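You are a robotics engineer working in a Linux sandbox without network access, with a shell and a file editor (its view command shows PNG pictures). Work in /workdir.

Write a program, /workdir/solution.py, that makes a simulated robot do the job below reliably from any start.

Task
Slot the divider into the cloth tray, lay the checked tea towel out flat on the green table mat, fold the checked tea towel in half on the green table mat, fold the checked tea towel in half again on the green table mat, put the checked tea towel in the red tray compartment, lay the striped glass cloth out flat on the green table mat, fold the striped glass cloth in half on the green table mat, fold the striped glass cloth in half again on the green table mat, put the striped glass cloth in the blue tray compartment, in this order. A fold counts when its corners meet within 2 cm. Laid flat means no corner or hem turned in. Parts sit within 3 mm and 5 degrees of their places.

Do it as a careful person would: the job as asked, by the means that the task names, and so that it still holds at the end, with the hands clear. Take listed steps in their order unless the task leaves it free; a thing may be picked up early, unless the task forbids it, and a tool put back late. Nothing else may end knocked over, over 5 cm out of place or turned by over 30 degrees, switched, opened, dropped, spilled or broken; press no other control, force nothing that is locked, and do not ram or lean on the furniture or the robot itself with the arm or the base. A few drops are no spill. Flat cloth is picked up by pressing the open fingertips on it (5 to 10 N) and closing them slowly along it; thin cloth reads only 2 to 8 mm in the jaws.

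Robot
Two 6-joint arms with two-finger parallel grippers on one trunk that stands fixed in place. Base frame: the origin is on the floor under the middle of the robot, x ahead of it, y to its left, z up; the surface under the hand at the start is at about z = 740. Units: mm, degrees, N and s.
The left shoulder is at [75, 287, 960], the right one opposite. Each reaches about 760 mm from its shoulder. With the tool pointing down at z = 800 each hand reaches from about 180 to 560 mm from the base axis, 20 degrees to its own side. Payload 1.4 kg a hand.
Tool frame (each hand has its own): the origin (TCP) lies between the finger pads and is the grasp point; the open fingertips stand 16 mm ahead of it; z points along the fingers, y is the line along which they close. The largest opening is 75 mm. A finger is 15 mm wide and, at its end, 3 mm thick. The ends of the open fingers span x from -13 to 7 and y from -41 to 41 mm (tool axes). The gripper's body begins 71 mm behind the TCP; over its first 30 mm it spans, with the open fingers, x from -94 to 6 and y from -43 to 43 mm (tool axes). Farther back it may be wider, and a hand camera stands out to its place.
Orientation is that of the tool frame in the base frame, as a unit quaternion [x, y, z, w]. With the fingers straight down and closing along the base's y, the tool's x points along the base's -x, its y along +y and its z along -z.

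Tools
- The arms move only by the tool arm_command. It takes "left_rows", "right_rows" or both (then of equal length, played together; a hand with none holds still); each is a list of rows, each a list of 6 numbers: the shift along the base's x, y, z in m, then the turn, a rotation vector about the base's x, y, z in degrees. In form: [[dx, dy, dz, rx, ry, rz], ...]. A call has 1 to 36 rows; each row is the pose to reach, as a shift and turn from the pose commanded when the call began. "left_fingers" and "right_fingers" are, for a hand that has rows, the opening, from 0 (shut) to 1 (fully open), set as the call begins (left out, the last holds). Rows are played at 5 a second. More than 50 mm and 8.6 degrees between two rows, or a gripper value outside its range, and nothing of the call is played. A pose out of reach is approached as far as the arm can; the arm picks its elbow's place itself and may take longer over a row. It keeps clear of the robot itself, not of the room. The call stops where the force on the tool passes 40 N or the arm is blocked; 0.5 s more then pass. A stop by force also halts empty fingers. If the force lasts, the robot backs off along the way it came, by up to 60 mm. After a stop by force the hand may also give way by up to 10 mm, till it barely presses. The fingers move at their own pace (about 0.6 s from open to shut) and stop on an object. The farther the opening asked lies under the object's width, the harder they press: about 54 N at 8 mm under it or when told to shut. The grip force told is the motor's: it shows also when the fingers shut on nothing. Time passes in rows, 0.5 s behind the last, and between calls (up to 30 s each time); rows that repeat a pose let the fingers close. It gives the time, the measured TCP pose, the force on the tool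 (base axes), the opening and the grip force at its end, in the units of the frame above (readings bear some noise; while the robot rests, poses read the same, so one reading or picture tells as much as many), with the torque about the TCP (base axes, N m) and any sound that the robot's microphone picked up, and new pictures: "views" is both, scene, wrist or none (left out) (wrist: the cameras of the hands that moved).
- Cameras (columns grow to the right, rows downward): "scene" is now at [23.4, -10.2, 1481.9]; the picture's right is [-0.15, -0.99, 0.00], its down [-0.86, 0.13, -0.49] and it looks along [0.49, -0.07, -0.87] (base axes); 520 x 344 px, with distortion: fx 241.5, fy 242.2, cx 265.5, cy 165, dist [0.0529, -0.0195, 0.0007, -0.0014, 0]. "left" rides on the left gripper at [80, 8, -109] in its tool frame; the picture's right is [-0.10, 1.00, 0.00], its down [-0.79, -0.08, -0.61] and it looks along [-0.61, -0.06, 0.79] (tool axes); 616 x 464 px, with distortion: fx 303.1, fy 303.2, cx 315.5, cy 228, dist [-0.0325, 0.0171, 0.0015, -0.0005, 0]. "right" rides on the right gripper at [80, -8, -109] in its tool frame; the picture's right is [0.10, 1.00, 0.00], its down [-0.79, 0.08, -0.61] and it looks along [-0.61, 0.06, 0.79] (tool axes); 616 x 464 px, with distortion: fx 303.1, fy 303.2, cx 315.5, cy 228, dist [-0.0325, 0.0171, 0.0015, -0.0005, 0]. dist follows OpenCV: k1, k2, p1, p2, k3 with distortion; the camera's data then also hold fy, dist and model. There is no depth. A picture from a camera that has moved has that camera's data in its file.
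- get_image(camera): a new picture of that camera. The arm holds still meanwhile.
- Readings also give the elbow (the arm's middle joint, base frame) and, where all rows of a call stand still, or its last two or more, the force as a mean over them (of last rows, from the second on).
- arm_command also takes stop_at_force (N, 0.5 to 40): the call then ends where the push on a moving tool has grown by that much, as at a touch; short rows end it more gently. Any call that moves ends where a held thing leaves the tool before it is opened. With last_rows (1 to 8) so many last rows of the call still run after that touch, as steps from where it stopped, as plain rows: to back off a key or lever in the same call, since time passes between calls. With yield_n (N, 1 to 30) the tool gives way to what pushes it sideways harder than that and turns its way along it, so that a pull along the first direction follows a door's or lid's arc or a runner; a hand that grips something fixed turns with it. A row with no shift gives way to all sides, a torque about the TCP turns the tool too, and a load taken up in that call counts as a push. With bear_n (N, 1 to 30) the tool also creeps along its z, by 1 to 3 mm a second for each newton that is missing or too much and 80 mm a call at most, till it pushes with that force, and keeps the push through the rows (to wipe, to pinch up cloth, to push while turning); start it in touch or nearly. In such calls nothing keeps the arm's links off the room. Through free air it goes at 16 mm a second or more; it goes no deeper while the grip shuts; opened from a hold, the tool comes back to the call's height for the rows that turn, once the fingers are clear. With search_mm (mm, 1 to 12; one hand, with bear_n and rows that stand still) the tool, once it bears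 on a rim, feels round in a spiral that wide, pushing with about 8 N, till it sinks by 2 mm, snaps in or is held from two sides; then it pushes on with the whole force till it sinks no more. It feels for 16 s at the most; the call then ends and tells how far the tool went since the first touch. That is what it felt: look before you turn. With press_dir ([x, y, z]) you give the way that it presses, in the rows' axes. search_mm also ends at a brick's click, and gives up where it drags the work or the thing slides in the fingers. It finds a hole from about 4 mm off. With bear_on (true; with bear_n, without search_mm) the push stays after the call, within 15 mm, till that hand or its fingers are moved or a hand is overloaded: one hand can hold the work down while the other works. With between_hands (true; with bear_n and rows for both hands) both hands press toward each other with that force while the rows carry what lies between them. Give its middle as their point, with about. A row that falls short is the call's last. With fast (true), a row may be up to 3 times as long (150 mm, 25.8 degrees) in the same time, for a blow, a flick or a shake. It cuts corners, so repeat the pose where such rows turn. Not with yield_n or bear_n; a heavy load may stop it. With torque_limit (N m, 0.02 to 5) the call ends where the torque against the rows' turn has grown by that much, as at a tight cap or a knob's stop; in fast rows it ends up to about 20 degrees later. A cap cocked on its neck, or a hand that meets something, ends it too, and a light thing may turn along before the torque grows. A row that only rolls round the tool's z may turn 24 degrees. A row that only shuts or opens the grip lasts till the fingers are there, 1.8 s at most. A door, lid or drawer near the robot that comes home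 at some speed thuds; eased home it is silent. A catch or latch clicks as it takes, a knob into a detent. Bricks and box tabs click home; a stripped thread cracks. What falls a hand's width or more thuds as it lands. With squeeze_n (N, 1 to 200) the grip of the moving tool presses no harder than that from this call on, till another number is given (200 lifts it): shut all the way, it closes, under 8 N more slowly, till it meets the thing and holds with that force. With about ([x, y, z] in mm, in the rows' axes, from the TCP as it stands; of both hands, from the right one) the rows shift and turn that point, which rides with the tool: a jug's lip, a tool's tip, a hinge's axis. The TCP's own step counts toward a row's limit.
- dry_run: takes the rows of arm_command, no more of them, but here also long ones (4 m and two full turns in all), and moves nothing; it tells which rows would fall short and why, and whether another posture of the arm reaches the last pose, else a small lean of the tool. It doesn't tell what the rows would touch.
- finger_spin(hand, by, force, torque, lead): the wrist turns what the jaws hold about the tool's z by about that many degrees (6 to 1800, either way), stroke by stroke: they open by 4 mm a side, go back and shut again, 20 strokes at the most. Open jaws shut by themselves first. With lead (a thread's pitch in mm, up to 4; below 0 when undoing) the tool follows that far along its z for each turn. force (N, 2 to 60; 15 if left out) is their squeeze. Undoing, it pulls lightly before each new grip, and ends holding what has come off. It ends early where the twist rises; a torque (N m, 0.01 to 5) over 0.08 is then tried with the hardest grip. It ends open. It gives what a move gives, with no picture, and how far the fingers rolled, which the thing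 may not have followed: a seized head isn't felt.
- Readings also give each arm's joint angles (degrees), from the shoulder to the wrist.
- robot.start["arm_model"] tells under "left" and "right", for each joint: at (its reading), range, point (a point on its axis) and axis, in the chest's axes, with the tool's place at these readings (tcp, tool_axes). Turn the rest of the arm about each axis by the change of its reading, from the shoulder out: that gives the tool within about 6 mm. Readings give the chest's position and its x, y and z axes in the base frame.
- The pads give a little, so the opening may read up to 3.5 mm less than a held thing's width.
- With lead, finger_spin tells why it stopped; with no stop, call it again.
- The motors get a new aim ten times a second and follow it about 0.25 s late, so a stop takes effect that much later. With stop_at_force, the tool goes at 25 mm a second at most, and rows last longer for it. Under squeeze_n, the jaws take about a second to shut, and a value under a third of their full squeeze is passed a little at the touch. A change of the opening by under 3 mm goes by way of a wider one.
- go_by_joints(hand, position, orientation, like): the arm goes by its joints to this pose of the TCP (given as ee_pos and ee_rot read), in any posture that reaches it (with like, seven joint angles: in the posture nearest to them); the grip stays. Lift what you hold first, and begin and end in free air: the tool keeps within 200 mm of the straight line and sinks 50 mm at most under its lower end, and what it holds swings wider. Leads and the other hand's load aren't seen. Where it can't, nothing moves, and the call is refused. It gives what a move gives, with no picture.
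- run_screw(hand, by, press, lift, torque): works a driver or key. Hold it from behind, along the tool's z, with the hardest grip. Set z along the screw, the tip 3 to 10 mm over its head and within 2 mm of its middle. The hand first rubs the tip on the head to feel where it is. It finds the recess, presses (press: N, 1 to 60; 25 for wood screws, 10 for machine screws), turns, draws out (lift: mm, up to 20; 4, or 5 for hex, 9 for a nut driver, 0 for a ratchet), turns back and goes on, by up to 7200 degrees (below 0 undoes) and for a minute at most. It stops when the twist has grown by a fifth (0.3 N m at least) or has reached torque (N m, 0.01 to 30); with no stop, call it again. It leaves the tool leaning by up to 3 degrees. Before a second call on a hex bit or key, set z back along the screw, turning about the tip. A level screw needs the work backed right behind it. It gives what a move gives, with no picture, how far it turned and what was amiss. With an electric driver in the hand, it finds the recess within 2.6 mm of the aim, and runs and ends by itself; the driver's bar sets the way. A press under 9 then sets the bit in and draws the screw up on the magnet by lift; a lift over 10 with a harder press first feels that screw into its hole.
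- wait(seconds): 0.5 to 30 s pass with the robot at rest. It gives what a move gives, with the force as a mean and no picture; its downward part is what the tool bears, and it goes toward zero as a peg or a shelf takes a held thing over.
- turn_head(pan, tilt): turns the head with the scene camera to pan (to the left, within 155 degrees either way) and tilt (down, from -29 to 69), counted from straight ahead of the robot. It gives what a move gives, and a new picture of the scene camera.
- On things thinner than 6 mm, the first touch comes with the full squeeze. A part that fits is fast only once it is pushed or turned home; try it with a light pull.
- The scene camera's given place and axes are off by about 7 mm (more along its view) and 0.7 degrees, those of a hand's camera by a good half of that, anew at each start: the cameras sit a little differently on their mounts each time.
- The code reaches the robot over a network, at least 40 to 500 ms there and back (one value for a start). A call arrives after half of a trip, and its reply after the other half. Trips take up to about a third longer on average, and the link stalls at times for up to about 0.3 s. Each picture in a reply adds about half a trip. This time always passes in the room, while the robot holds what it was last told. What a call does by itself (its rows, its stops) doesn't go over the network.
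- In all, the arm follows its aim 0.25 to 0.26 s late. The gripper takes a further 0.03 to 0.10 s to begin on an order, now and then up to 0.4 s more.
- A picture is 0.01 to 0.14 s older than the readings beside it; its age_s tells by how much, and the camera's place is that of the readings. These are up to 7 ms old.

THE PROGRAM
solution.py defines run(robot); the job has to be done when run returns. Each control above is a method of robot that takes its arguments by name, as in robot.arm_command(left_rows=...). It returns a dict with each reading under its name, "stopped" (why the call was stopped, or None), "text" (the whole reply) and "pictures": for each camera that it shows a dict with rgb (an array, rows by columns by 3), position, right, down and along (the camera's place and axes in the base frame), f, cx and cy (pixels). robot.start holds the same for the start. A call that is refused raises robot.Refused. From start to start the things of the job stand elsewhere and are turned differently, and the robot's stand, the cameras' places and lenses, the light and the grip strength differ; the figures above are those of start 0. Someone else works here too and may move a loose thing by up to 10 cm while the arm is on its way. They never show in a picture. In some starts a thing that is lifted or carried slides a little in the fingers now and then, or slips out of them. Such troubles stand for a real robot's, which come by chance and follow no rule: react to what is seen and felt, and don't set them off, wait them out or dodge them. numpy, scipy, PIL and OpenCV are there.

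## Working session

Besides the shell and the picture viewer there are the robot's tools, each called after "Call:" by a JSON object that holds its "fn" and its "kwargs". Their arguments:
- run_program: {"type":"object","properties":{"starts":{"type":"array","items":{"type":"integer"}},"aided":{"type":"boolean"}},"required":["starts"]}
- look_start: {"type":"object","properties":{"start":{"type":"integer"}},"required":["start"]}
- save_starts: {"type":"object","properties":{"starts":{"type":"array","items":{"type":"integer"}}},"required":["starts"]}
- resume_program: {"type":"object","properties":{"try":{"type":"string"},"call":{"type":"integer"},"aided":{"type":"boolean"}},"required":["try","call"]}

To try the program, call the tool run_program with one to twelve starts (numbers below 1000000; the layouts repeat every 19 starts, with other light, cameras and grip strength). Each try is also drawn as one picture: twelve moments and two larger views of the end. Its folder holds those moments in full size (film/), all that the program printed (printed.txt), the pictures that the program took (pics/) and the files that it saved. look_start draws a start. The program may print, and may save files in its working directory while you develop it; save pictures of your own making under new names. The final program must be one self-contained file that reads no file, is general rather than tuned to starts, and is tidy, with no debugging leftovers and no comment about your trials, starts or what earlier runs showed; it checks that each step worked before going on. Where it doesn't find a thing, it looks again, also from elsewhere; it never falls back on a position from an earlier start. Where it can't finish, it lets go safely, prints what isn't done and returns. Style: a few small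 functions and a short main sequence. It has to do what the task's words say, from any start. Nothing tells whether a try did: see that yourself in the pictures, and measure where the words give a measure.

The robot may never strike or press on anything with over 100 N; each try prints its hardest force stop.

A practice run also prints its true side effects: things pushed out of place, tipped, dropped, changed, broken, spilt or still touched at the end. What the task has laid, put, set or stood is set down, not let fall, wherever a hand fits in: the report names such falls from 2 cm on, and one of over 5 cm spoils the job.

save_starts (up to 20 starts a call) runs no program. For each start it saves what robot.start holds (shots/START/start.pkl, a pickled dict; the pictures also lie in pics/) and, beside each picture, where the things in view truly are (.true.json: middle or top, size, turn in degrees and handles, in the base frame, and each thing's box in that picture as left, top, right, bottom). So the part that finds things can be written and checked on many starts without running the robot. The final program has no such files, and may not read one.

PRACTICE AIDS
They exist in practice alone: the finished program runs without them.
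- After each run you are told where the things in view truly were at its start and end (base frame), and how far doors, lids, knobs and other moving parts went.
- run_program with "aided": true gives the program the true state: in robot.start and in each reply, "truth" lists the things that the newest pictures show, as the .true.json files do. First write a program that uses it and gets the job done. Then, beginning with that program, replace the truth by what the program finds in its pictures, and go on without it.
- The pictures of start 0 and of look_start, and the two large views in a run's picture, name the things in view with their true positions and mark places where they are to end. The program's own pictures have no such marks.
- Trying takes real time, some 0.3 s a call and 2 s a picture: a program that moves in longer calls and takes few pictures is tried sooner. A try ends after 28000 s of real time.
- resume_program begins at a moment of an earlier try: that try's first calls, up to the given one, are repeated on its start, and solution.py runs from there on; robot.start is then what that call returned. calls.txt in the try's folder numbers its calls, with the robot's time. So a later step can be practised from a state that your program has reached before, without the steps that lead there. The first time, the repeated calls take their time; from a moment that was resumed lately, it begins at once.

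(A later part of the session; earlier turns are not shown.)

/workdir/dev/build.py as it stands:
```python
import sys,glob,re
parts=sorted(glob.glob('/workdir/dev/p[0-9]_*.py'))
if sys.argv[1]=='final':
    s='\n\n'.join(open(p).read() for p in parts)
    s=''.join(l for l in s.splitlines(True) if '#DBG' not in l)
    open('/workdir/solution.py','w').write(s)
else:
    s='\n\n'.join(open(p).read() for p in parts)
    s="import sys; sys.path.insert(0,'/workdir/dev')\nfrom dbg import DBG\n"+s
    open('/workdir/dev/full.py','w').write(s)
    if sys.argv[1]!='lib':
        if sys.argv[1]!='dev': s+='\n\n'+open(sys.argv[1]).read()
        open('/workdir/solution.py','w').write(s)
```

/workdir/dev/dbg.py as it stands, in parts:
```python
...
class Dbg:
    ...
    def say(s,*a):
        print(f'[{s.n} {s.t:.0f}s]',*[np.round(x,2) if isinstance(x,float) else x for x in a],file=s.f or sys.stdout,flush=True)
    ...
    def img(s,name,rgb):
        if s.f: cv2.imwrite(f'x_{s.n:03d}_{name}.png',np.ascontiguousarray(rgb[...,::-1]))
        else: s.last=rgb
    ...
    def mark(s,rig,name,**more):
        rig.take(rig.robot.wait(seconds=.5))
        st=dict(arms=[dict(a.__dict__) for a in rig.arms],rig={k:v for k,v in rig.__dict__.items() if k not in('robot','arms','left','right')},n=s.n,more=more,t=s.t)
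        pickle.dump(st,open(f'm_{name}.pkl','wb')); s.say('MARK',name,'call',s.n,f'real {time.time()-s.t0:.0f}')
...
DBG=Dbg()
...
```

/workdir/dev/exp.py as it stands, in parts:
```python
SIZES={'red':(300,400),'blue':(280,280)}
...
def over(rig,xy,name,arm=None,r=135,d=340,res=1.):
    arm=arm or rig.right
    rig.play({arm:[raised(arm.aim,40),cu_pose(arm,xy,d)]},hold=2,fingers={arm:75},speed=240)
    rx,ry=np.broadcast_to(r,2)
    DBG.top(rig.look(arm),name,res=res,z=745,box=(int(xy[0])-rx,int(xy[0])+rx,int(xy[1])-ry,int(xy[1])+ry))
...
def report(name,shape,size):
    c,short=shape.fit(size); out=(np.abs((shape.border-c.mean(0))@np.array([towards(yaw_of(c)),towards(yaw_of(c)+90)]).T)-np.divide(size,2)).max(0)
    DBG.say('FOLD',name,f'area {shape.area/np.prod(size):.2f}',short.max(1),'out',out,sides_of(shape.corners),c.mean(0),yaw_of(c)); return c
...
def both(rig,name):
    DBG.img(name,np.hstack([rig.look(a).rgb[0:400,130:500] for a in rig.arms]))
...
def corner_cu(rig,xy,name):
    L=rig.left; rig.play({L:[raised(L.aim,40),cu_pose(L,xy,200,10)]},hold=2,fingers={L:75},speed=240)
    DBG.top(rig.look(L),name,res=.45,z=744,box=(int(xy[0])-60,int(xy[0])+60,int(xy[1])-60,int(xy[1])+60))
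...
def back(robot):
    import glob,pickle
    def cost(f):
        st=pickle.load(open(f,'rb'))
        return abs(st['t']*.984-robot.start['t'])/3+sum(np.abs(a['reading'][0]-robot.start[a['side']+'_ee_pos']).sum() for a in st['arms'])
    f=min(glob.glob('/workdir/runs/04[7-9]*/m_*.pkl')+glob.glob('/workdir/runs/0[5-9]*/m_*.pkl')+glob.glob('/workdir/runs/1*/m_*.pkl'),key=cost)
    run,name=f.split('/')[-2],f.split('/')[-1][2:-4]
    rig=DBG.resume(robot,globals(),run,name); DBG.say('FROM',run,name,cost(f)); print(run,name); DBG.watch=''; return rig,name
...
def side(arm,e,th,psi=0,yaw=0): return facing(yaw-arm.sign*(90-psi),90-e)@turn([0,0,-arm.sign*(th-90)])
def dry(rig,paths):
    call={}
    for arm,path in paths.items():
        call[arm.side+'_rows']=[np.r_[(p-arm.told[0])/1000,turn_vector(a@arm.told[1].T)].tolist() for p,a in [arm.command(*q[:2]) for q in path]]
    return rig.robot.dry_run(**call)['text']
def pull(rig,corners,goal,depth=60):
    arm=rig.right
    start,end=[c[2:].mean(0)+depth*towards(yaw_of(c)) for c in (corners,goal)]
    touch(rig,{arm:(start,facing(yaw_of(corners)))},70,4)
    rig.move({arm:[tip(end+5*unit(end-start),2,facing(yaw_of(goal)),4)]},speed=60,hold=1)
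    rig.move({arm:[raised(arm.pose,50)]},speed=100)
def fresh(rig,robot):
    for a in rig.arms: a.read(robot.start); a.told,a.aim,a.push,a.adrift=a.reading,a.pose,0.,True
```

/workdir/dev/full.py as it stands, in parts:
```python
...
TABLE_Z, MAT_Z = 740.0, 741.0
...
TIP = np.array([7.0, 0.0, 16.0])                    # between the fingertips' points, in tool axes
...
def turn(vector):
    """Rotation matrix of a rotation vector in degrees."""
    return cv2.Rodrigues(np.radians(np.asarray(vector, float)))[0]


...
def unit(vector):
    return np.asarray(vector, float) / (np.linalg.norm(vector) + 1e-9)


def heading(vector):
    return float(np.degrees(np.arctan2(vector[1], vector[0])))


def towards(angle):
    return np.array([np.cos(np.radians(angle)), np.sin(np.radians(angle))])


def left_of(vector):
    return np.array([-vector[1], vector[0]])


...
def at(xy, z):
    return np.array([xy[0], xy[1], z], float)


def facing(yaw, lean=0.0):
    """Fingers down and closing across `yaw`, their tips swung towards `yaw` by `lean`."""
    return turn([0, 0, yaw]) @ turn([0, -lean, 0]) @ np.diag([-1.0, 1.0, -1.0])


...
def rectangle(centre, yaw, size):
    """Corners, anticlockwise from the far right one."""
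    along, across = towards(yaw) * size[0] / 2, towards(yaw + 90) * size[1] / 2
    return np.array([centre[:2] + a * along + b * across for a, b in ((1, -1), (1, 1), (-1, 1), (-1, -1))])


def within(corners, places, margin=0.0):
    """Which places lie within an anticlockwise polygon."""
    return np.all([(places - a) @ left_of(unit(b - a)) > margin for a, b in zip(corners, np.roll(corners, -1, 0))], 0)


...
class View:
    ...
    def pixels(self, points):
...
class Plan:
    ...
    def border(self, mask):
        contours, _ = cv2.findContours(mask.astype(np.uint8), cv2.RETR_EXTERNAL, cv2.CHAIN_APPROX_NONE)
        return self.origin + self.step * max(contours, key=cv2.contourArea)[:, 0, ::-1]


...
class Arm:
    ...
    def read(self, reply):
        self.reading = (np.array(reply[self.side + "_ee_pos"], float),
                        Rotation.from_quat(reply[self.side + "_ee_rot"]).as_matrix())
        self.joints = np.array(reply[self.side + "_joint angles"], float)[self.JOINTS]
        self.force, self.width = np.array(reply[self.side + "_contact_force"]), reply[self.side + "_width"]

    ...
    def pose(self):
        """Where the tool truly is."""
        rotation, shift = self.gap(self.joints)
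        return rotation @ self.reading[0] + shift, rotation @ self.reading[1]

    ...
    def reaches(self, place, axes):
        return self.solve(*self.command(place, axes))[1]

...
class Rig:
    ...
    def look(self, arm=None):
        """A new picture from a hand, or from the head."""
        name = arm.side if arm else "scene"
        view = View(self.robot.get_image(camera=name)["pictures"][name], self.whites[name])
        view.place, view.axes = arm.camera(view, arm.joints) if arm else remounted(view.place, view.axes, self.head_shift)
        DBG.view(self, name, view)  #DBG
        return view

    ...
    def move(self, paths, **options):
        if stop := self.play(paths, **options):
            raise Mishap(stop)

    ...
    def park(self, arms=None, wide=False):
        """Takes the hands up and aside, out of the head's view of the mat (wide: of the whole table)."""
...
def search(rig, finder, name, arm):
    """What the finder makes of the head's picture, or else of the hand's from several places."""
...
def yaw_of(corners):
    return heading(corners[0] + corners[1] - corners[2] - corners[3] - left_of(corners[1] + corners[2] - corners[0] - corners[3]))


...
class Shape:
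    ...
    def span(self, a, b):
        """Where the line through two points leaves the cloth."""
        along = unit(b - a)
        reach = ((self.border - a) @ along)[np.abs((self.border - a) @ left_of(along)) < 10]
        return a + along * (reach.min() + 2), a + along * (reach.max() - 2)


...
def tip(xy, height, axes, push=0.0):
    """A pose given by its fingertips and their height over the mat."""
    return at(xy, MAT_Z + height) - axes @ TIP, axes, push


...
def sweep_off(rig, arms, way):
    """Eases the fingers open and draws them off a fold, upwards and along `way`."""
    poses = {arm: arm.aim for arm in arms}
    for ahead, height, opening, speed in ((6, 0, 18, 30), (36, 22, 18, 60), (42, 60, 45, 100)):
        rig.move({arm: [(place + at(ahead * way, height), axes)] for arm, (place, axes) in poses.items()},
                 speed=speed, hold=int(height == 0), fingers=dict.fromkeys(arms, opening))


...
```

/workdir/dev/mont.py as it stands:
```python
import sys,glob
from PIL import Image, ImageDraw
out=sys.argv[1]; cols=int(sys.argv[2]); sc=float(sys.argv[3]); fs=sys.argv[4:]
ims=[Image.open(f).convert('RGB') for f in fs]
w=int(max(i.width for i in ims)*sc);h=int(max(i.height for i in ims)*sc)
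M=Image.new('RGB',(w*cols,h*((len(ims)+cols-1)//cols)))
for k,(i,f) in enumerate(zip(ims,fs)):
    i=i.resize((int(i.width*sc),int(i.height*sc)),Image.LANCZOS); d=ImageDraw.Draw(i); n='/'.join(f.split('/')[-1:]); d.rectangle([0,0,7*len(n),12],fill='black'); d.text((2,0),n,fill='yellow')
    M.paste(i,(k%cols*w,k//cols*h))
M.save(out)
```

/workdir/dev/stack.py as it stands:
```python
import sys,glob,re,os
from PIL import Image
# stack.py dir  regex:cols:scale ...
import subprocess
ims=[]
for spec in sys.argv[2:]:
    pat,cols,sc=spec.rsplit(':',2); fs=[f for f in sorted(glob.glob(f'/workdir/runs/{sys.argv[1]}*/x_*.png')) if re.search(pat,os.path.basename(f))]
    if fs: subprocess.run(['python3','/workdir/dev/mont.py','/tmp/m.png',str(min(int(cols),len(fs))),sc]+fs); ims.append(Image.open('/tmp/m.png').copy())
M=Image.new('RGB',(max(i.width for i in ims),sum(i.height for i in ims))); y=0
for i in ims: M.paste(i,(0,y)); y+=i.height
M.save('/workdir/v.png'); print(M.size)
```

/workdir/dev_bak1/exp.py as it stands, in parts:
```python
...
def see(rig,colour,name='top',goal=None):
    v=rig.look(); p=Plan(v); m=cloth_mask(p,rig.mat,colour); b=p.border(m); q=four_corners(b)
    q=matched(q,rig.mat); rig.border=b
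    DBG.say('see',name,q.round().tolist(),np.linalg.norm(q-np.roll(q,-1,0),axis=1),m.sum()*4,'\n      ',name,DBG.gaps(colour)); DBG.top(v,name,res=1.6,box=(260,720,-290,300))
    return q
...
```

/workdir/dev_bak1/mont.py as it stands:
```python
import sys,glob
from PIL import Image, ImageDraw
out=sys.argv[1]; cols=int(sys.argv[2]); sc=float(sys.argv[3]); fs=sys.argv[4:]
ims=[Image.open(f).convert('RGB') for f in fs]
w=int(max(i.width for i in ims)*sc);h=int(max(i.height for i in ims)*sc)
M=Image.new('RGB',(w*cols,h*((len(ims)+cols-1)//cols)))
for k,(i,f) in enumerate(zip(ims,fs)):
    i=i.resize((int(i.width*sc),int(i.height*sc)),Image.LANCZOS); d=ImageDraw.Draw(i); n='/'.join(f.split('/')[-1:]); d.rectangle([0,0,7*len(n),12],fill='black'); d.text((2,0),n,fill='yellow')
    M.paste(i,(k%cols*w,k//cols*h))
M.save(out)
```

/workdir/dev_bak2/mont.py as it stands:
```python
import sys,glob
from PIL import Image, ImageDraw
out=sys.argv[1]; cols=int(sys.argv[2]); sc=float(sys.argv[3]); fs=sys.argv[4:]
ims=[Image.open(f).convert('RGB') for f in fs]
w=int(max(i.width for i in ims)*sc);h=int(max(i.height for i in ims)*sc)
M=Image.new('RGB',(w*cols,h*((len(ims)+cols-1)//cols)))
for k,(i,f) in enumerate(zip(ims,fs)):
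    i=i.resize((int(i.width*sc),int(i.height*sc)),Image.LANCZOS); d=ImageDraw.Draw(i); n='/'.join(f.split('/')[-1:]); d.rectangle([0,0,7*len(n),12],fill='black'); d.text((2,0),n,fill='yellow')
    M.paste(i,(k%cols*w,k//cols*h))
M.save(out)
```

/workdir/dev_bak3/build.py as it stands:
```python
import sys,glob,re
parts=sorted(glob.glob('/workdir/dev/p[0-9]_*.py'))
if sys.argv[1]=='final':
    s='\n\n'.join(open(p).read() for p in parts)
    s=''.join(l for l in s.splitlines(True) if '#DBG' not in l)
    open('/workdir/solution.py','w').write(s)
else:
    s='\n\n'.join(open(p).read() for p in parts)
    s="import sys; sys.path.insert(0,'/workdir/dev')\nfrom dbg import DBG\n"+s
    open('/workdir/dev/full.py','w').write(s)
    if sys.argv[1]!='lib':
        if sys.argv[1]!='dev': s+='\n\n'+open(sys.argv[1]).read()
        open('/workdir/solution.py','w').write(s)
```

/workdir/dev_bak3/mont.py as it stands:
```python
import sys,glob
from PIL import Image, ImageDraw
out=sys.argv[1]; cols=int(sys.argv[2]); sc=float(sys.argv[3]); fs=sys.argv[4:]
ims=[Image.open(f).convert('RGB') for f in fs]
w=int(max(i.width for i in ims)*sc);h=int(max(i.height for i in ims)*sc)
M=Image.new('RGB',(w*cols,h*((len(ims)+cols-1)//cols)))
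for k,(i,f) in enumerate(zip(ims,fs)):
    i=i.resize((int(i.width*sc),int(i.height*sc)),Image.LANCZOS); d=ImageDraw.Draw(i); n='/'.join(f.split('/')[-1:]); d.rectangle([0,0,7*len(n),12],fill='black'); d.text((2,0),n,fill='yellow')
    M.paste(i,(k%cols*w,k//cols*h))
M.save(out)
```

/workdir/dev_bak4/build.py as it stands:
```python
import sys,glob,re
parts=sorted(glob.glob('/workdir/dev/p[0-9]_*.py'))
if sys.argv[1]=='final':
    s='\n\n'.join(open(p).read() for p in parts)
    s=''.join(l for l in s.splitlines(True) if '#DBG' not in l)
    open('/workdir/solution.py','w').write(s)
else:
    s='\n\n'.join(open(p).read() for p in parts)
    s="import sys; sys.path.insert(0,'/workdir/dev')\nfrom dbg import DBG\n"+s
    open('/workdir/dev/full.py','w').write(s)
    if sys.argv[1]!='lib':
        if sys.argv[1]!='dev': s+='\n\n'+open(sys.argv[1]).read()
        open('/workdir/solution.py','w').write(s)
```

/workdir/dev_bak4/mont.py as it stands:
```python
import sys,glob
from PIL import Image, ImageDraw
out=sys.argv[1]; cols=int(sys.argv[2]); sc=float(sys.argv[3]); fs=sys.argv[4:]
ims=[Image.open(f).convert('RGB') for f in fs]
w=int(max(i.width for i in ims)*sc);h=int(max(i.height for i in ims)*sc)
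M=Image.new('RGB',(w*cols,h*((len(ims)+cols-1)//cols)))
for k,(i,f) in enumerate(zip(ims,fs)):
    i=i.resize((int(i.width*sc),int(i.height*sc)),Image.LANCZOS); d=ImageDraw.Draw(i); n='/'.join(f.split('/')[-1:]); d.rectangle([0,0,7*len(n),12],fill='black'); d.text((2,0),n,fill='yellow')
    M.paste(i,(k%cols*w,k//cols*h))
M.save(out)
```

```bash
cd /workdir; grep -vE "  \. " runs/063_start137/log.txt | cut -c1-220; ls runs/063_start137/x_*; python3 dev/stack.py 063 'hang:1:0.9'
```

```text
[137 257s] resume 257.2 256.9 [324.2, 367.3, 959.3] [324.  367.6 959.9] [327.9, -347.0, 960.3] [ 327.3 -346.8  960.5]
[137 257s] FROM 061_start137 halfred 3.57
[137 257s] mat [[ 852.2 -259. ]
 [ 854.4  181. ]
 [ 294.4  183.8]
 [ 292.2 -256.2]]
[138 257s] left 82 45 0 30 True left hand would fall short: row 2, 3 (row 2: the arm would meet the robot's body; short by 20.0 mm and 0.0 degrees; no clear posture reaches the last 
[139 257s] left 82 45 10 20 True left hand would fall short: row 2, 3 (row 2: the arm would meet the robot's body; short by 34.0 mm and 0.0 degrees; no clear posture reaches the last 
[140 257s] left 82 55 0 30 True left hand would fall short: row 2, 3 (row 2: the arm would meet the robot's body; short by 16.0 mm and 0.0 degrees; no clear posture reaches the last 
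[141 257s] left 82 55 10 20 True left hand would fall short: row 2, 3 (row 2: the arm would meet the robot's body; short by 29.0 mm and 0.0 degrees; no clear posture reaches the last 
[142 257s] left 82 35 0 30 True left hand would fall short: row 2, 3 (row 2: the arm would meet the robot's body; short by 23.0 mm and 0.0 degrees; no clear posture reaches the last 
[143 257s] left 52 45 0 30 True left hand would fall short: row 2, 3 (row 2: the arm would meet the robot's body; short by 21.0 mm and 0.0 degrees; no clear posture reaches the last 
[144 257s] left 52 45 10 20 True left hand would fall short: row 2, 3 (row 2: the arm would meet the robot's body; short by 36.0 mm and 0.0 degrees; no clear posture reaches the last 
[145 257s] left 52 55 0 30 True left hand would fall short: row 2, 3 (row 2: the arm would meet the robot's body; short by 16.0 mm and 0.0 degrees; no clear posture reaches the last 
[146 257s] left 52 55 10 20 True left hand would fall short: row 2, 3 (row 2: the arm would meet the robot's body; short by 29.0 mm and 0.0 degrees; no clear posture reaches the last 
[147 257s] left 52 35 0 30 True left hand would fall short: row 2, 3 (row 2: the arm would meet the robot's body; short by 24.0 mm and 0.0 degrees; no clear posture reaches the last 
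[148 257s] right 82 45 0 30 True right hand would fall short: row 2, 3 (row 2: the arm would meet the robot's body; short by 7.0 mm and 0.0 degrees; no clear posture reaches the last 
[149 257s] right 82 45 10 20 True right hand would fall short: row 2, 3 (row 2: the arm would meet the robot's body; short by 23.0 mm and 0.0 degrees; no clear posture reaches the last
[150 257s] right 82 55 0 30 True right hand would fall short: row 2, 3 (row 2: the arm would meet the robot's body; short by 6.0 mm and 0.0 degrees; no clear posture reaches the last 
[151 257s] right 82 55 10 20 True right hand would fall short: row 2, 3 (row 2: the arm would meet the robot's body; short by 18.0 mm and 0.0 degrees; no clear posture reaches the last
[152 257s] right 82 35 0 30 True right hand would fall short: row 2, 3 (row 2: the arm would meet the robot's body; short by 8.0 mm and 0.0 degrees; no clear posture reaches the last 
[153 257s] right 52 45 0 30 True right hand would fall short: row 2, 3 (row 2: the arm would meet the robot's body; short by 6.0 mm and 0.0 degrees; no clear posture reaches the last 
[154 257s] right 52 45 10 20 True right hand would fall short: row 2, 3 (row 2: the arm would meet the robot's body; short by 21.0 mm and 0.0 degrees; no clear posture reaches the last
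[155 257s] right 52 55 0 30 True right hand would fall short: row 2, 3 (row 2: the arm would meet the robot's body; short by 5.0 mm and 0.0 degrees; no clear posture reaches the last 
[156 257s] right 52 55 10 20 True right hand would fall short: row 2, 3 (row 2: the arm would meet the robot's body; short by 17.0 mm and 0.0 degrees; no clear posture reaches the last
[157 257s] right 52 35 0 30 True right hand would fall short: row 2, 3 (row 2: the arm would meet the robot's body; short by 7.0 mm and 0.0 degrees; no clear posture reaches the last 
[161 266s] FOLD half area 1.06 [5.9 5.8 5.8 5.9] out [14.9  4.8] [204.4 301.1 208.2 282.1] [478.3 -60.9] 0.8
[171 285s] MARK over20 call 171 real 230
[173 290s] FOLD half area 0.99 [12.1  6.4 19.  19. ] out [3.5 3.5] [204.  288.8 177.9 290.5] [421.9  -1.4] -0.39
[183 307s] MARK over28 call 183 real 267
[185 311s] FOLD half area 0.97 [12.1  7.9 20.3 22.5] out [9.2 4.9] [205.9 294.8 182.7 298. ] [399.4  -0.5] -0.16
[195 328s] MARK over36 call 195 real 309
runs/063_start137/x_161_scene.png
runs/063_start137/x_161_top.png
runs/063_start137/x_168_left.png
runs/063_start137/x_169_right.png
runs/063_start137/x_170_hang20.png
runs/063_start137/x_170_scene.png
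runs/063_start137/x_173_scene.png
runs/063_start137/x_173_top.png
runs/063_start137/x_180_left.png
runs/063_start137/x_181_right.png
runs/063_start137/x_182_hang28.png
runs/063_start137/x_182_scene.png
runs/063_start137/x_185_scene.png
runs/063_start137/x_185_top.png
runs/063_start137/x_192_left.png
runs/063_start137/x_193_right.png
runs/063_start137/x_194_hang36.png
runs/063_start137/x_194_scene.png
(1583, 1251)
```

View /workdir/v.png

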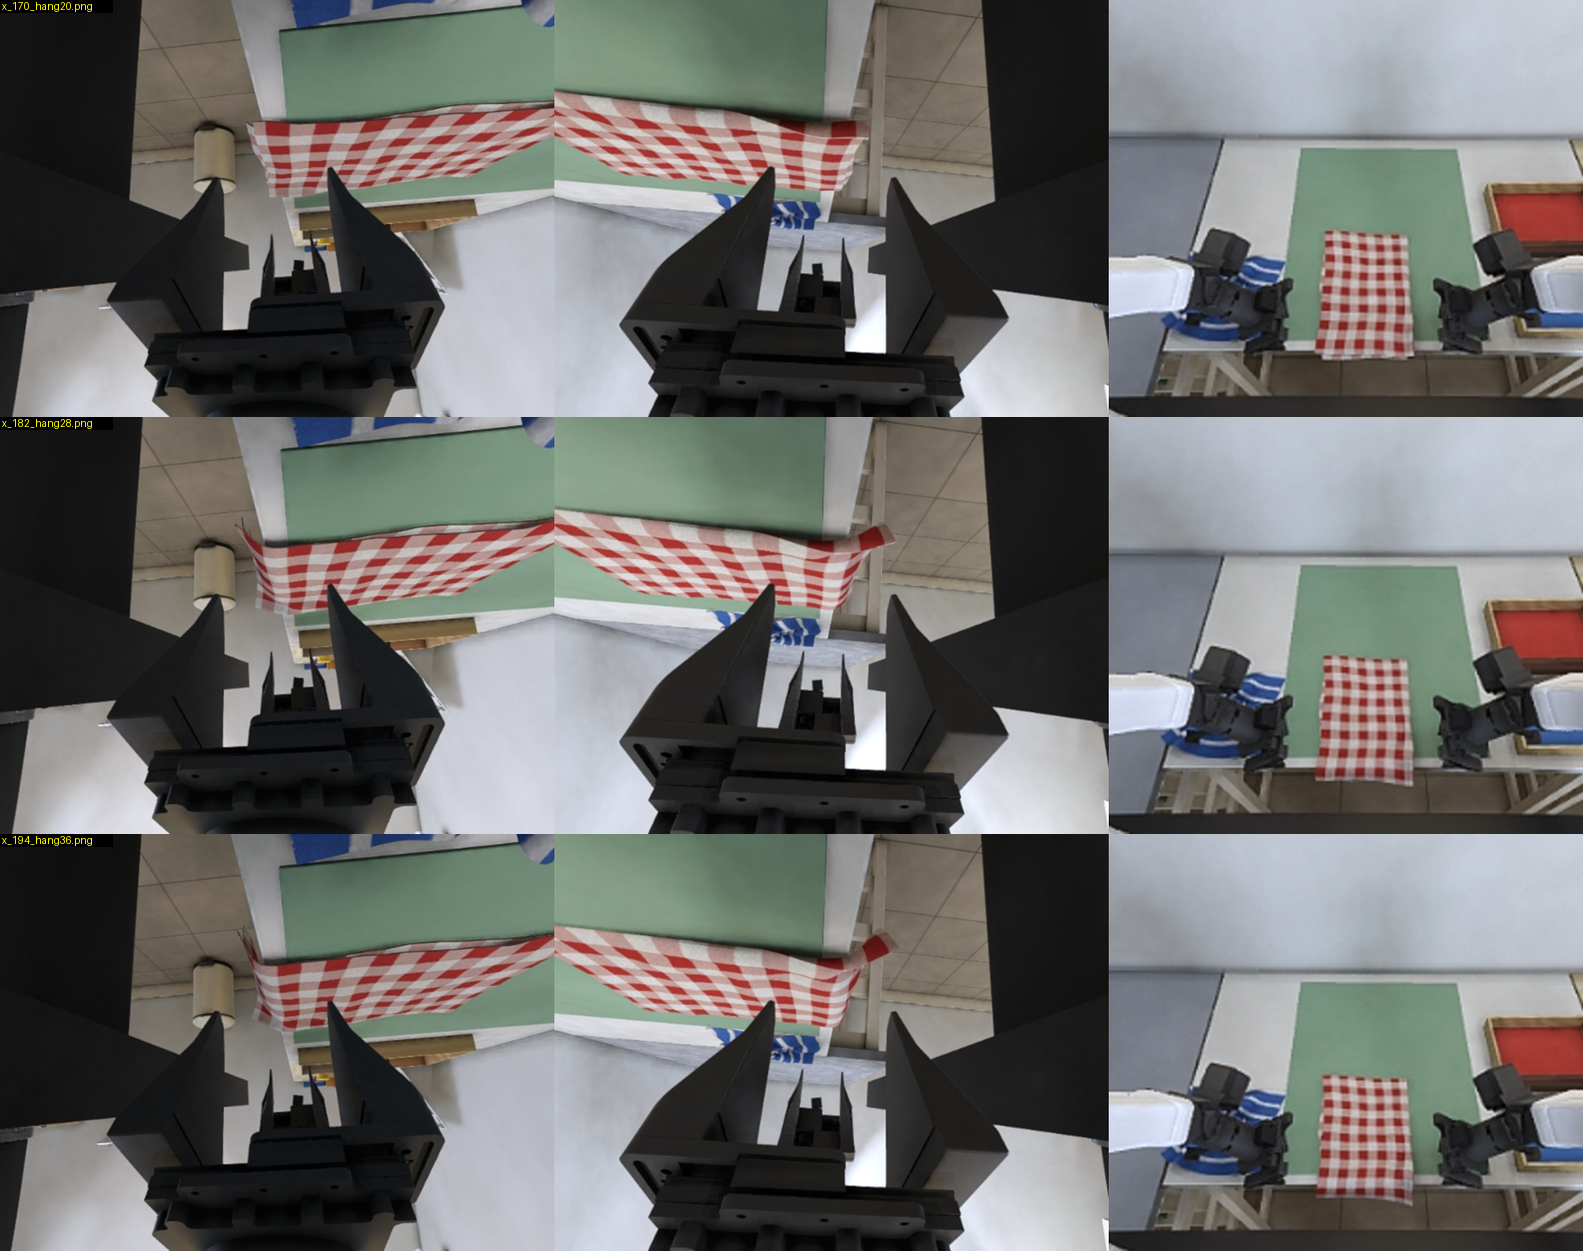

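```bash
cd /workdir; cat > dev/e34.py <<'EOF'
exec(open('/workdir/dev/exp.py').read())
@guarded
def run(robot):
    rig,name=back(robot); colour='red'; size=np.multiply(SIZES[colour],(1,.5)); fresh(rig,robot)
    L,R=rig.arms
    for arm in rig.arms:
        for e in (30,40,50):
            for psi in (10,0,-10):
                out=[]
                for th in (140,160,180,200):
                    ax=side(arm,e,th,psi); xy=np.array([245,arm.sign*70])
                    t=dry(rig,{arm:[tip(xy+[60,0],120,ax),tip(xy+[40,0],40,ax),tip(xy,-5,ax)]}); m=re.search(r'row \d: (.{14}).*?short by ([\d.]+)',t)
                    out.append(f"{th}:{int(arm.reaches(*tip(xy,-5,ax)[:2]))}/"+(m[2]+m[1][:5] if m else 'ok'))
                DBG.say(arm.side,e,psi,*out)
    ax=side(L,15,180); rig.move({L:[tip([420,60],110,ax)]},hold=2,fingers={L:0})
    t=L.pose[0]
    bx=facing(60,10); cam=bx@R.mount[1]; place=t-cam@unit([0,-0.4,1])*190-bx@R.mount[0]
    DBG.say(place,dry(rig,{R:[(place+[0,-50,40],bx),(place,bx)]}))
    rig.move({R:[(place+[0,-50,40],bx),(place,bx)]},hold=2,fingers={R:75})
    v=rig.look(R); p,a=L.pose
    X,Z=np.meshgrid(np.arange(-110,50,.25),np.arange(-100,30,.25))
    uv=v.pixels(p+X.reshape(-1,1)*a[:,0]+Z.reshape(-1,1)*a[:,2]).reshape(*X.shape,2).astype(np.float32)
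    im=cv2.remap(v.rgb,uv[...,0],uv[...,1],cv2.INTER_CUBIC); im=(255*(im/255.)**.55).astype(np.uint8)
    for x in range(-100,50,10):
        for z in range(-100,30,10): cv2.drawMarker(im,((x+110)*4,(z+100)*4),(255,0,0) if x==0 or z==0 else (255,255,0),0,5)
    DBG.img('finger',np.hstack([im,cv2.resize(v.rgb,(690,520))]))
EOF
python3 dev/build.py dev/e34.py
```

```text
(no output)
```

Call:
{"fn": "resume_program", "kwargs": {"try": "061_start137", "call": 137}}

```text
start 137: the program ran to its end; ended at 286 s after 76 calls; force stops 0; side effects: none; picture: runs/064_start137/film.png
truly, at the start (base frame, mm): cloth tray middle [499.0, -427.0, 760.0], turned -89.0 degrees; tray divider middle [570.0, -261.0, 766.0], turned -1.0 degrees; checked tea towel middle [607.0, 301.0, 754.0]; green table mat top [575.0, -30.0, 741.0], turned -90.0 degrees; red tray compartment top [597.0, -425.0, 746.0], turned -89.0 degrees; striped glass cloth middle [398.0, 305.0, 750.0]; blue tray compartment top [401.0, -428.0, 746.0], turned -89.0 degrees; lemon curd jar middle [385.0, -660.0, 766.0], turned -90.0 degrees; plum jam jar middle [375.0, -755.0, 766.0], turned -90.0 degrees; shortbread box middle [505.0, -660.0, 756.0], turned 3.0 degrees; fudge box middle [490.0, -750.0, 755.0], turned -4.0 degrees
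truly, at the end (base frame, mm): cloth tray middle [499.0, -427.0, 760.0], turned -89.0 degrees; tray divider middle [498.0, -426.0, 772.0], turned -89.0 degrees; checked tea towel middle [477.0, -54.0, 744.0]; green table mat top [575.0, -30.0, 741.0], turned -90.0 degrees; red tray compartment top [597.0, -425.0, 746.0], turned -89.0 degrees; striped glass cloth middle [399.0, 304.0, 750.0]; blue tray compartment top [401.0, -428.0, 746.0], turned -89.0 degrees
061_start137 halfred
```

```bash
cd /workdir; grep -vE "  \. " runs/064_start137/log.txt | cut -c1-220; cp runs/064_start137/x_*finger.png v.png
```

```text
[137 257s] resume 257.2 256.9 [324.2, 367.3, 959.3] [324.  367.6 959.9] [327.9, -347.0, 960.3] [ 327.3 -346.8  960.5]
[137 257s] FROM 061_start137 halfred 3.57
[141 257s] left 30 10 140:1/ok 160:1/57.0the a 180:1/9.0the a 200:1/60.0the a
[145 257s] left 30 0 140:1/ok 160:1/ok 180:1/35.0the a 200:1/34.0the a
[149 257s] left 30 -10 140:1/ok 160:1/ok 180:1/ok 200:1/ok
[153 257s] left 40 10 140:1/33.0the a 160:1/54.0the a 180:1/58.0the a 200:1/43.0the a
[157 257s] left 40 0 140:1/ok 160:1/23.0the a 180:1/34.0the a 200:1/33.0the a
[161 257s] left 40 -10 140:1/ok 160:1/ok 180:1/4.0the a 200:1/4.0the a
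[165 257s] left 50 10 140:1/31.0the a 160:1/51.0the a 180:1/46.0the a 200:1/29.0the a
[169 257s] left 50 0 140:1/ok 160:1/23.0the a 180:1/30.0the a 200:1/21.0the a
[173 257s] left 50 -10 140:1/ok 160:1/ok 180:1/8.0the a 200:1/8.0the a
[177 257s] right 30 10 140:1/ok 160:1/43.0the a 180:1/48.0the a 200:1/43.0the a
[181 257s] right 30 0 140:1/ok 160:1/ok 180:1/19.0the a 200:1/15.0the a
[185 257s] right 30 -10 140:1/ok 160:1/ok 180:1/ok 200:1/ok
[189 257s] right 40 10 140:1/19.0the a 160:1/40.0the a 180:1/44.0the a 200:1/35.0the a
[193 257s] right 40 0 140:1/ok 160:1/9.0the a 180:1/19.0the a 200:1/16.0the a
[197 257s] right 40 -10 140:1/ok 160:1/ok 180:1/ok 200:1/ok
[201 257s] right 50 10 140:1/18.0the a 160:1/37.0the a 180:1/38.0the a 200:1/24.0the a
[205 257s] right 50 0 140:1/ok 160:1/9.0the a 180:1/19.0the a 200:1/13.0the a
[209 257s] right 50 -10 140:1/ok 160:1/ok 180:1/ok 200:1/ok
[211 281s] [434.2  91.8 933. ] right hand would fall short: row 1, 2 (row 1: joint 4 at its end (1 is at the shoulder); short by 90.0 mm and 15.0 degrees; no clear posture reaches the last pose from here; it does with th
```

View /workdir/v.png

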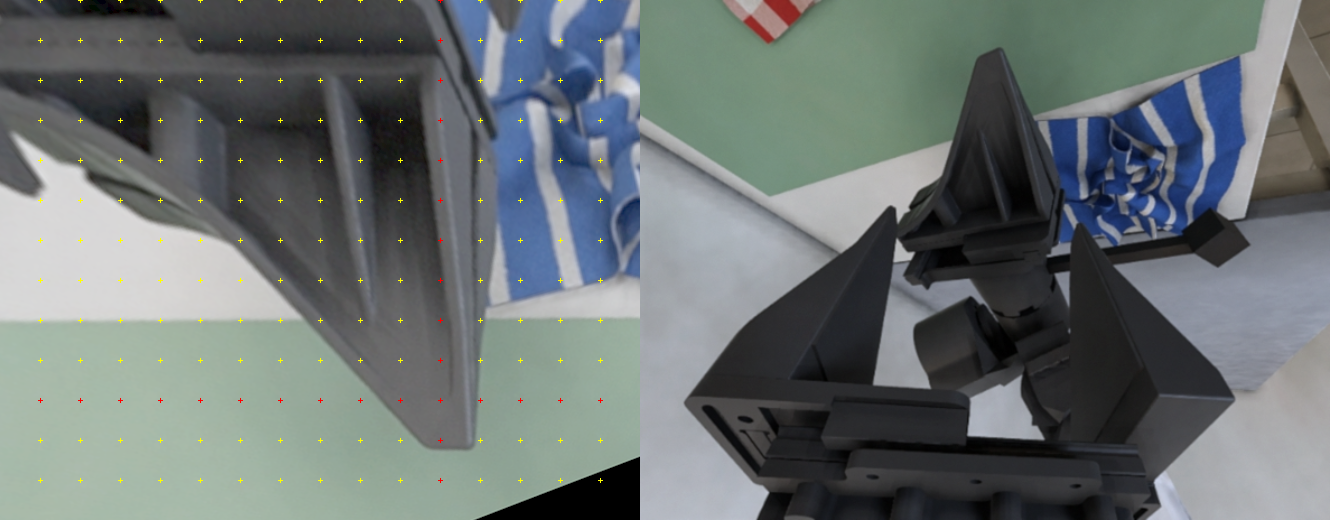

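```bash
cd /workdir; cat >> dev/exp.py <<'EOF'
from scipy.spatial import cKDTree
import copy
def tracked(before,after,mat):
    seen,tree=after.border[within(mat,after.border,8)][::2],cKDTree(before.border)
    a,b=before.corners[:2].mean(0),after.corners[:2].mean(0)
    def carried(x,p): return b+x[:2]+(p-a)@turn([0,0,x[2]])[:2,:2].T
    def miss(x): return tree.query(a+(seen-b-x[:2])@turn([0,0,x[2]])[:2,:2])[0]
    from scipy.optimize import minimize
    f=minimize(lambda x: np.sqrt(miss(x)**2+4).mean(),[0,0,0],method='Nelder-Mead',options=dict(initial_simplex=np.vstack([np.zeros(3),np.diag([4,4,2])]),xatol=.1,fatol=.01))
    s=copy.copy(before); s.border,s.corners,s.middle=[carried(f.x,p) for p in (before.border,before.corners,before.middle)]
    DBG.say('TRACK',f.x,f.fun,s.corners[2:].ravel())
    return s
def table_edge(rig):
    arm=rig.right; near=rig.mat[2:].mean(0); ahead=towards(rig.mat_yaw)
    rig.move({arm:[(at(near+50*ahead-130*left_of(ahead),860),facing(rig.mat_yaw+90,0))]},hold=2,fingers={arm:75})
    v=rig.look(arm); backs=np.arange(3,80,.5)
    out=[]
    for y in np.arange(-200,-90,10):
        px=v.pixels(np.c_[near-backs[:,None]*ahead+y*left_of(ahead),np.full(len(backs),TABLE_Z)])
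        g=ndi.map_coordinates(v.rgb[...,2].astype(float),px.T[::-1],order=1); out.append(backs[np.argmax(g<.8*np.median(g[:12]))])
    DBG.say('TEDGE',out); return np.median(out)
def scoop(rig,shape,size,inset=20,tilt=14,opening=48,depth=11,name='',pics=True,lean=None,path=None):
    c=shape.corners; a=towards(yaw_of(c)); spots={}
    l,r=shape.span(c[2]+30*a,c[3]+30*a); fl,fr=shape.span(c[1]-30*a,c[0]-30*a)
    for arm,n,f in zip(rig.arms,(l,r),(fl,fr)):
        n,f=[p-arm.sign*inset*left_of(a) for p in (n,f)]; e0,e1=shape.span(n,f)
        spots[arm]=(e0-2*a,e1+2*a,facing(heading(a)-arm.sign*90,lean or (24 if size[1]>180 else 38)))
    def pose(arm,ahead,z,w,t):
        e,_,b=spots[arm]; ax=turn(-t*at(left_of(a),0))@b
        return tip(e+(ahead+w/2*np.cos(np.radians(t)))*a,z+w/2*np.sin(np.radians(t)),ax)
    ims={x:[] for x in spots}
    def pic():
        for x in spots:
            if pics: ims[x].append(rig.look(x).rgb[50:260,215:415])
            p,ax=x.pose; t=min([(p+ax@(TIP+[0,s*x.width/2,0])) for s in (1,-1)],key=lambda q:q[:2]@a); DBG.say('SC',x.side[0],(t[:2]-spots[x][0])@a,(t[:2]-spots[x][0])@left_of(a),t[2]-741,x.width)
    rig.move({x:[(pose(x,40,70,opening,0)[0]+[0,x.sign*20,0],pose(x,0,0,0,0)[1]),pose(x,-6,20,opening,tilt)] for x in spots},fingers=dict.fromkeys(spots,opening),squeeze_n=200)
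    rig.move({x:[pose(x,-6,-depth,opening,tilt)] for x in spots},speed=50,hold=2); pic()
    for k,(ahead,z,w,t) in enumerate(path or ((2,-depth+1,42,tilt),(7,-3,32,tilt),(13,2,22,tilt*.7),(20,5,12,tilt*.4))):
        rig.move({x:[pose(x,ahead,z,w,t)] for x in spots},hold=1,fingers=dict.fromkeys(spots,w)); pic()
    rig.move({x:[pose(x,24,6,3,0)] for x in spots},hold=2,fingers=dict.fromkeys(spots,0),squeeze_n=50); pic()
    rig.move({x:[pose(x,45,55,3,0)] for x in spots},speed=80,hold=1); pic()
    if pics: DBG.img('scoop'+name,np.vstack([np.hstack(ims[x]) for x in spots]))
    return spots,a
def flip2(rig,spots,a,cell=25,endtilt=0):
    def path(arm,steps):
        n,f,b=spots[arm]; xy=n+cell*a; goal=f-cell*a; r=np.linalg.norm(goal-xy)/2
        return [tip(xy+(goal-xy)*s,h0+h*r,turn(endtilt*s*at(left_of(a),0))@b) for s,h,h0 in steps]
    rig.move({arm:path(arm,[(.25,.75,0),(.5,.92,0),(.8,.6,0),(.97,0,25),(1,0,11)]) for arm in spots},speed=90,hold=1)
    both(rig,'landed')
    sweep_off(rig,spots,a)
EOF
cat > dev/e35.py <<'EOF'
exec(open('/workdir/dev/exp.py').read())
@guarded
def run(robot):
    rig,name=back(robot); colour='red'; size=np.multiply(SIZES[colour],(1,.5)); fresh(rig,robot)
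    gap=table_edge(rig); ahead=towards(rig.mat_yaw)
    before=shape=see(rig,colour)
    goal=rectangle(rig.mat[2:].mean(0)+(size[0]/2-gap-13)*ahead+20*left_of(ahead),rig.mat_yaw,size)
    DBG.say('goal',goal[2:].ravel())
    for _ in range(2):
        pull(rig,shape.corners,goal); shape=tracked(before,see(rig,colour),rig.mat)
        if np.abs((shape.corners-goal)[2:]@ahead).max()<5: break
    DBG.mark(rig,'over',shape=dict(shape.__dict__))
    spots,a=scoop(rig,shape,size); flip2(rig,spots,a)
    shape=see(rig,colour); q=report('quarter',shape,size*(.5,1)); over(rig,q.mean(0),'quarter'); rig.park(); corner_cu(rig,q[1],'corner')
EOF
python3 dev/build.py dev/e35.py
```

```text
(no output)
```

Call:
{"fn": "resume_program", "kwargs": {"try": "061_start137", "call": 137}}

```text
start 137: the program ran to its end; ended at 344 s after 56 calls; force stops 0; side effects: none; picture: runs/065_start137/film.png
truly, at the start (base frame, mm): cloth tray middle [499.0, -427.0, 760.0], turned -89.0 degrees; tray divider middle [570.0, -261.0, 766.0], turned -1.0 degrees; checked tea towel middle [607.0, 301.0, 754.0]; green table mat top [575.0, -30.0, 741.0], turned -90.0 degrees; red tray compartment top [597.0, -425.0, 746.0], turned -89.0 degrees; striped glass cloth middle [398.0, 305.0, 750.0]; blue tray compartment top [401.0, -428.0, 746.0], turned -89.0 degrees; lemon curd jar middle [385.0, -660.0, 766.0], turned -90.0 degrees; plum jam jar middle [375.0, -755.0, 766.0], turned -90.0 degrees; shortbread box middle [505.0, -660.0, 756.0], turned 3.0 degrees; fudge box middle [490.0, -750.0, 755.0], turned -4.0 degrees
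truly, at the end (base frame, mm): cloth tray middle [499.0, -427.0, 760.0], turned -89.0 degrees; tray divider middle [498.0, -426.0, 772.0], turned -89.0 degrees; checked tea towel middle [474.0, -20.0, 750.0]; green table mat top [575.0, -30.0, 741.0], turned -90.0 degrees; red tray compartment top [597.0, -425.0, 746.0], turned -89.0 degrees; striped glass cloth middle [399.0, 304.0, 750.0]; blue tray compartment top [401.0, -428.0, 746.0], turned -89.0 degrees; lemon curd jar middle [385.0, -660.0, 766.0], turned -90.0 degrees; shortbread box middle [505.0, -660.0, 756.0], turned 3.0 degrees
061_start137 halfred
```

```bash
cd /workdir; grep -vE "  \. " runs/065_start137/log.txt | cut -c1-220; python3 dev/stack.py 065 'scoop:1:1.1' 'landed|quarter|corner:3:0.9'
```

```text
[137 257s] resume 257.2 256.9 [324.2, 367.3, 959.3] [324.  367.6 959.9] [327.9, -347.0, 960.3] [ 327.3 -346.8  960.5]
[137 257s] FROM 061_start137 halfred 3.57
[139 262s] TEDGE [np.float64(19.0), np.float64(19.0), np.float64(19.5), np.float64(19.5), np.float64(19.5), np.float64(19.5), np.float64(19.5), np.float64(19.5), np.float64(19.5), np.float64(19.5), np.float64(20.0)]
[143 269s] goal [ 261.4   84.   260.4 -116. ]
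[150 283s] TRACK [-0.2  0.5  0.5] 2.35 [ 261.9   85.8  267.7 -120.9]
[157 295s] TRACK [-9.4 -0.5  0.1] 2.33 [ 257.8   87.5  262.3 -119.2]
[158 297s] MARK over call 158 real 67
[161 303s] SC l -4.94 -0.43 -10.14 48.0
[162 303s] SC r -5.64 0.52 -9.59 48.1
[164 305s] SC l 1.78 -0.8 -9.33 41.9
[165 305s] SC r 2.07 1.21 -8.55 41.8
[167 307s] SC l 6.57 0.63 -3.85 32.2
[168 307s] SC r 6.74 -0.57 -4.18 32.1
[170 310s] SC l 11.88 0.56 0.83 22.1
[171 310s] SC r 10.88 -1.76 0.05 22.0
[173 312s] SC l 20.72 -1.34 6.11 11.9
[174 312s] SC r 19.32 -0.11 4.81 12.3
[176 314s] SC l 25.34 -0.74 6.49 0.2
[177 314s] SC r 24.13 0.53 7.11 3.1
[179 316s] SC l 45.06 0.88 53.46 0.2
[180 316s] SC r 45.48 -0.58 53.06 3.1
[188 333s] FOLD quarter area 1.06 [4.6 2.3 9.3 9.3] out [12.8  7.9] [205.8 159.9 201.3 144.6] [485.  -20.8] 8.57
(1998, 822)
```

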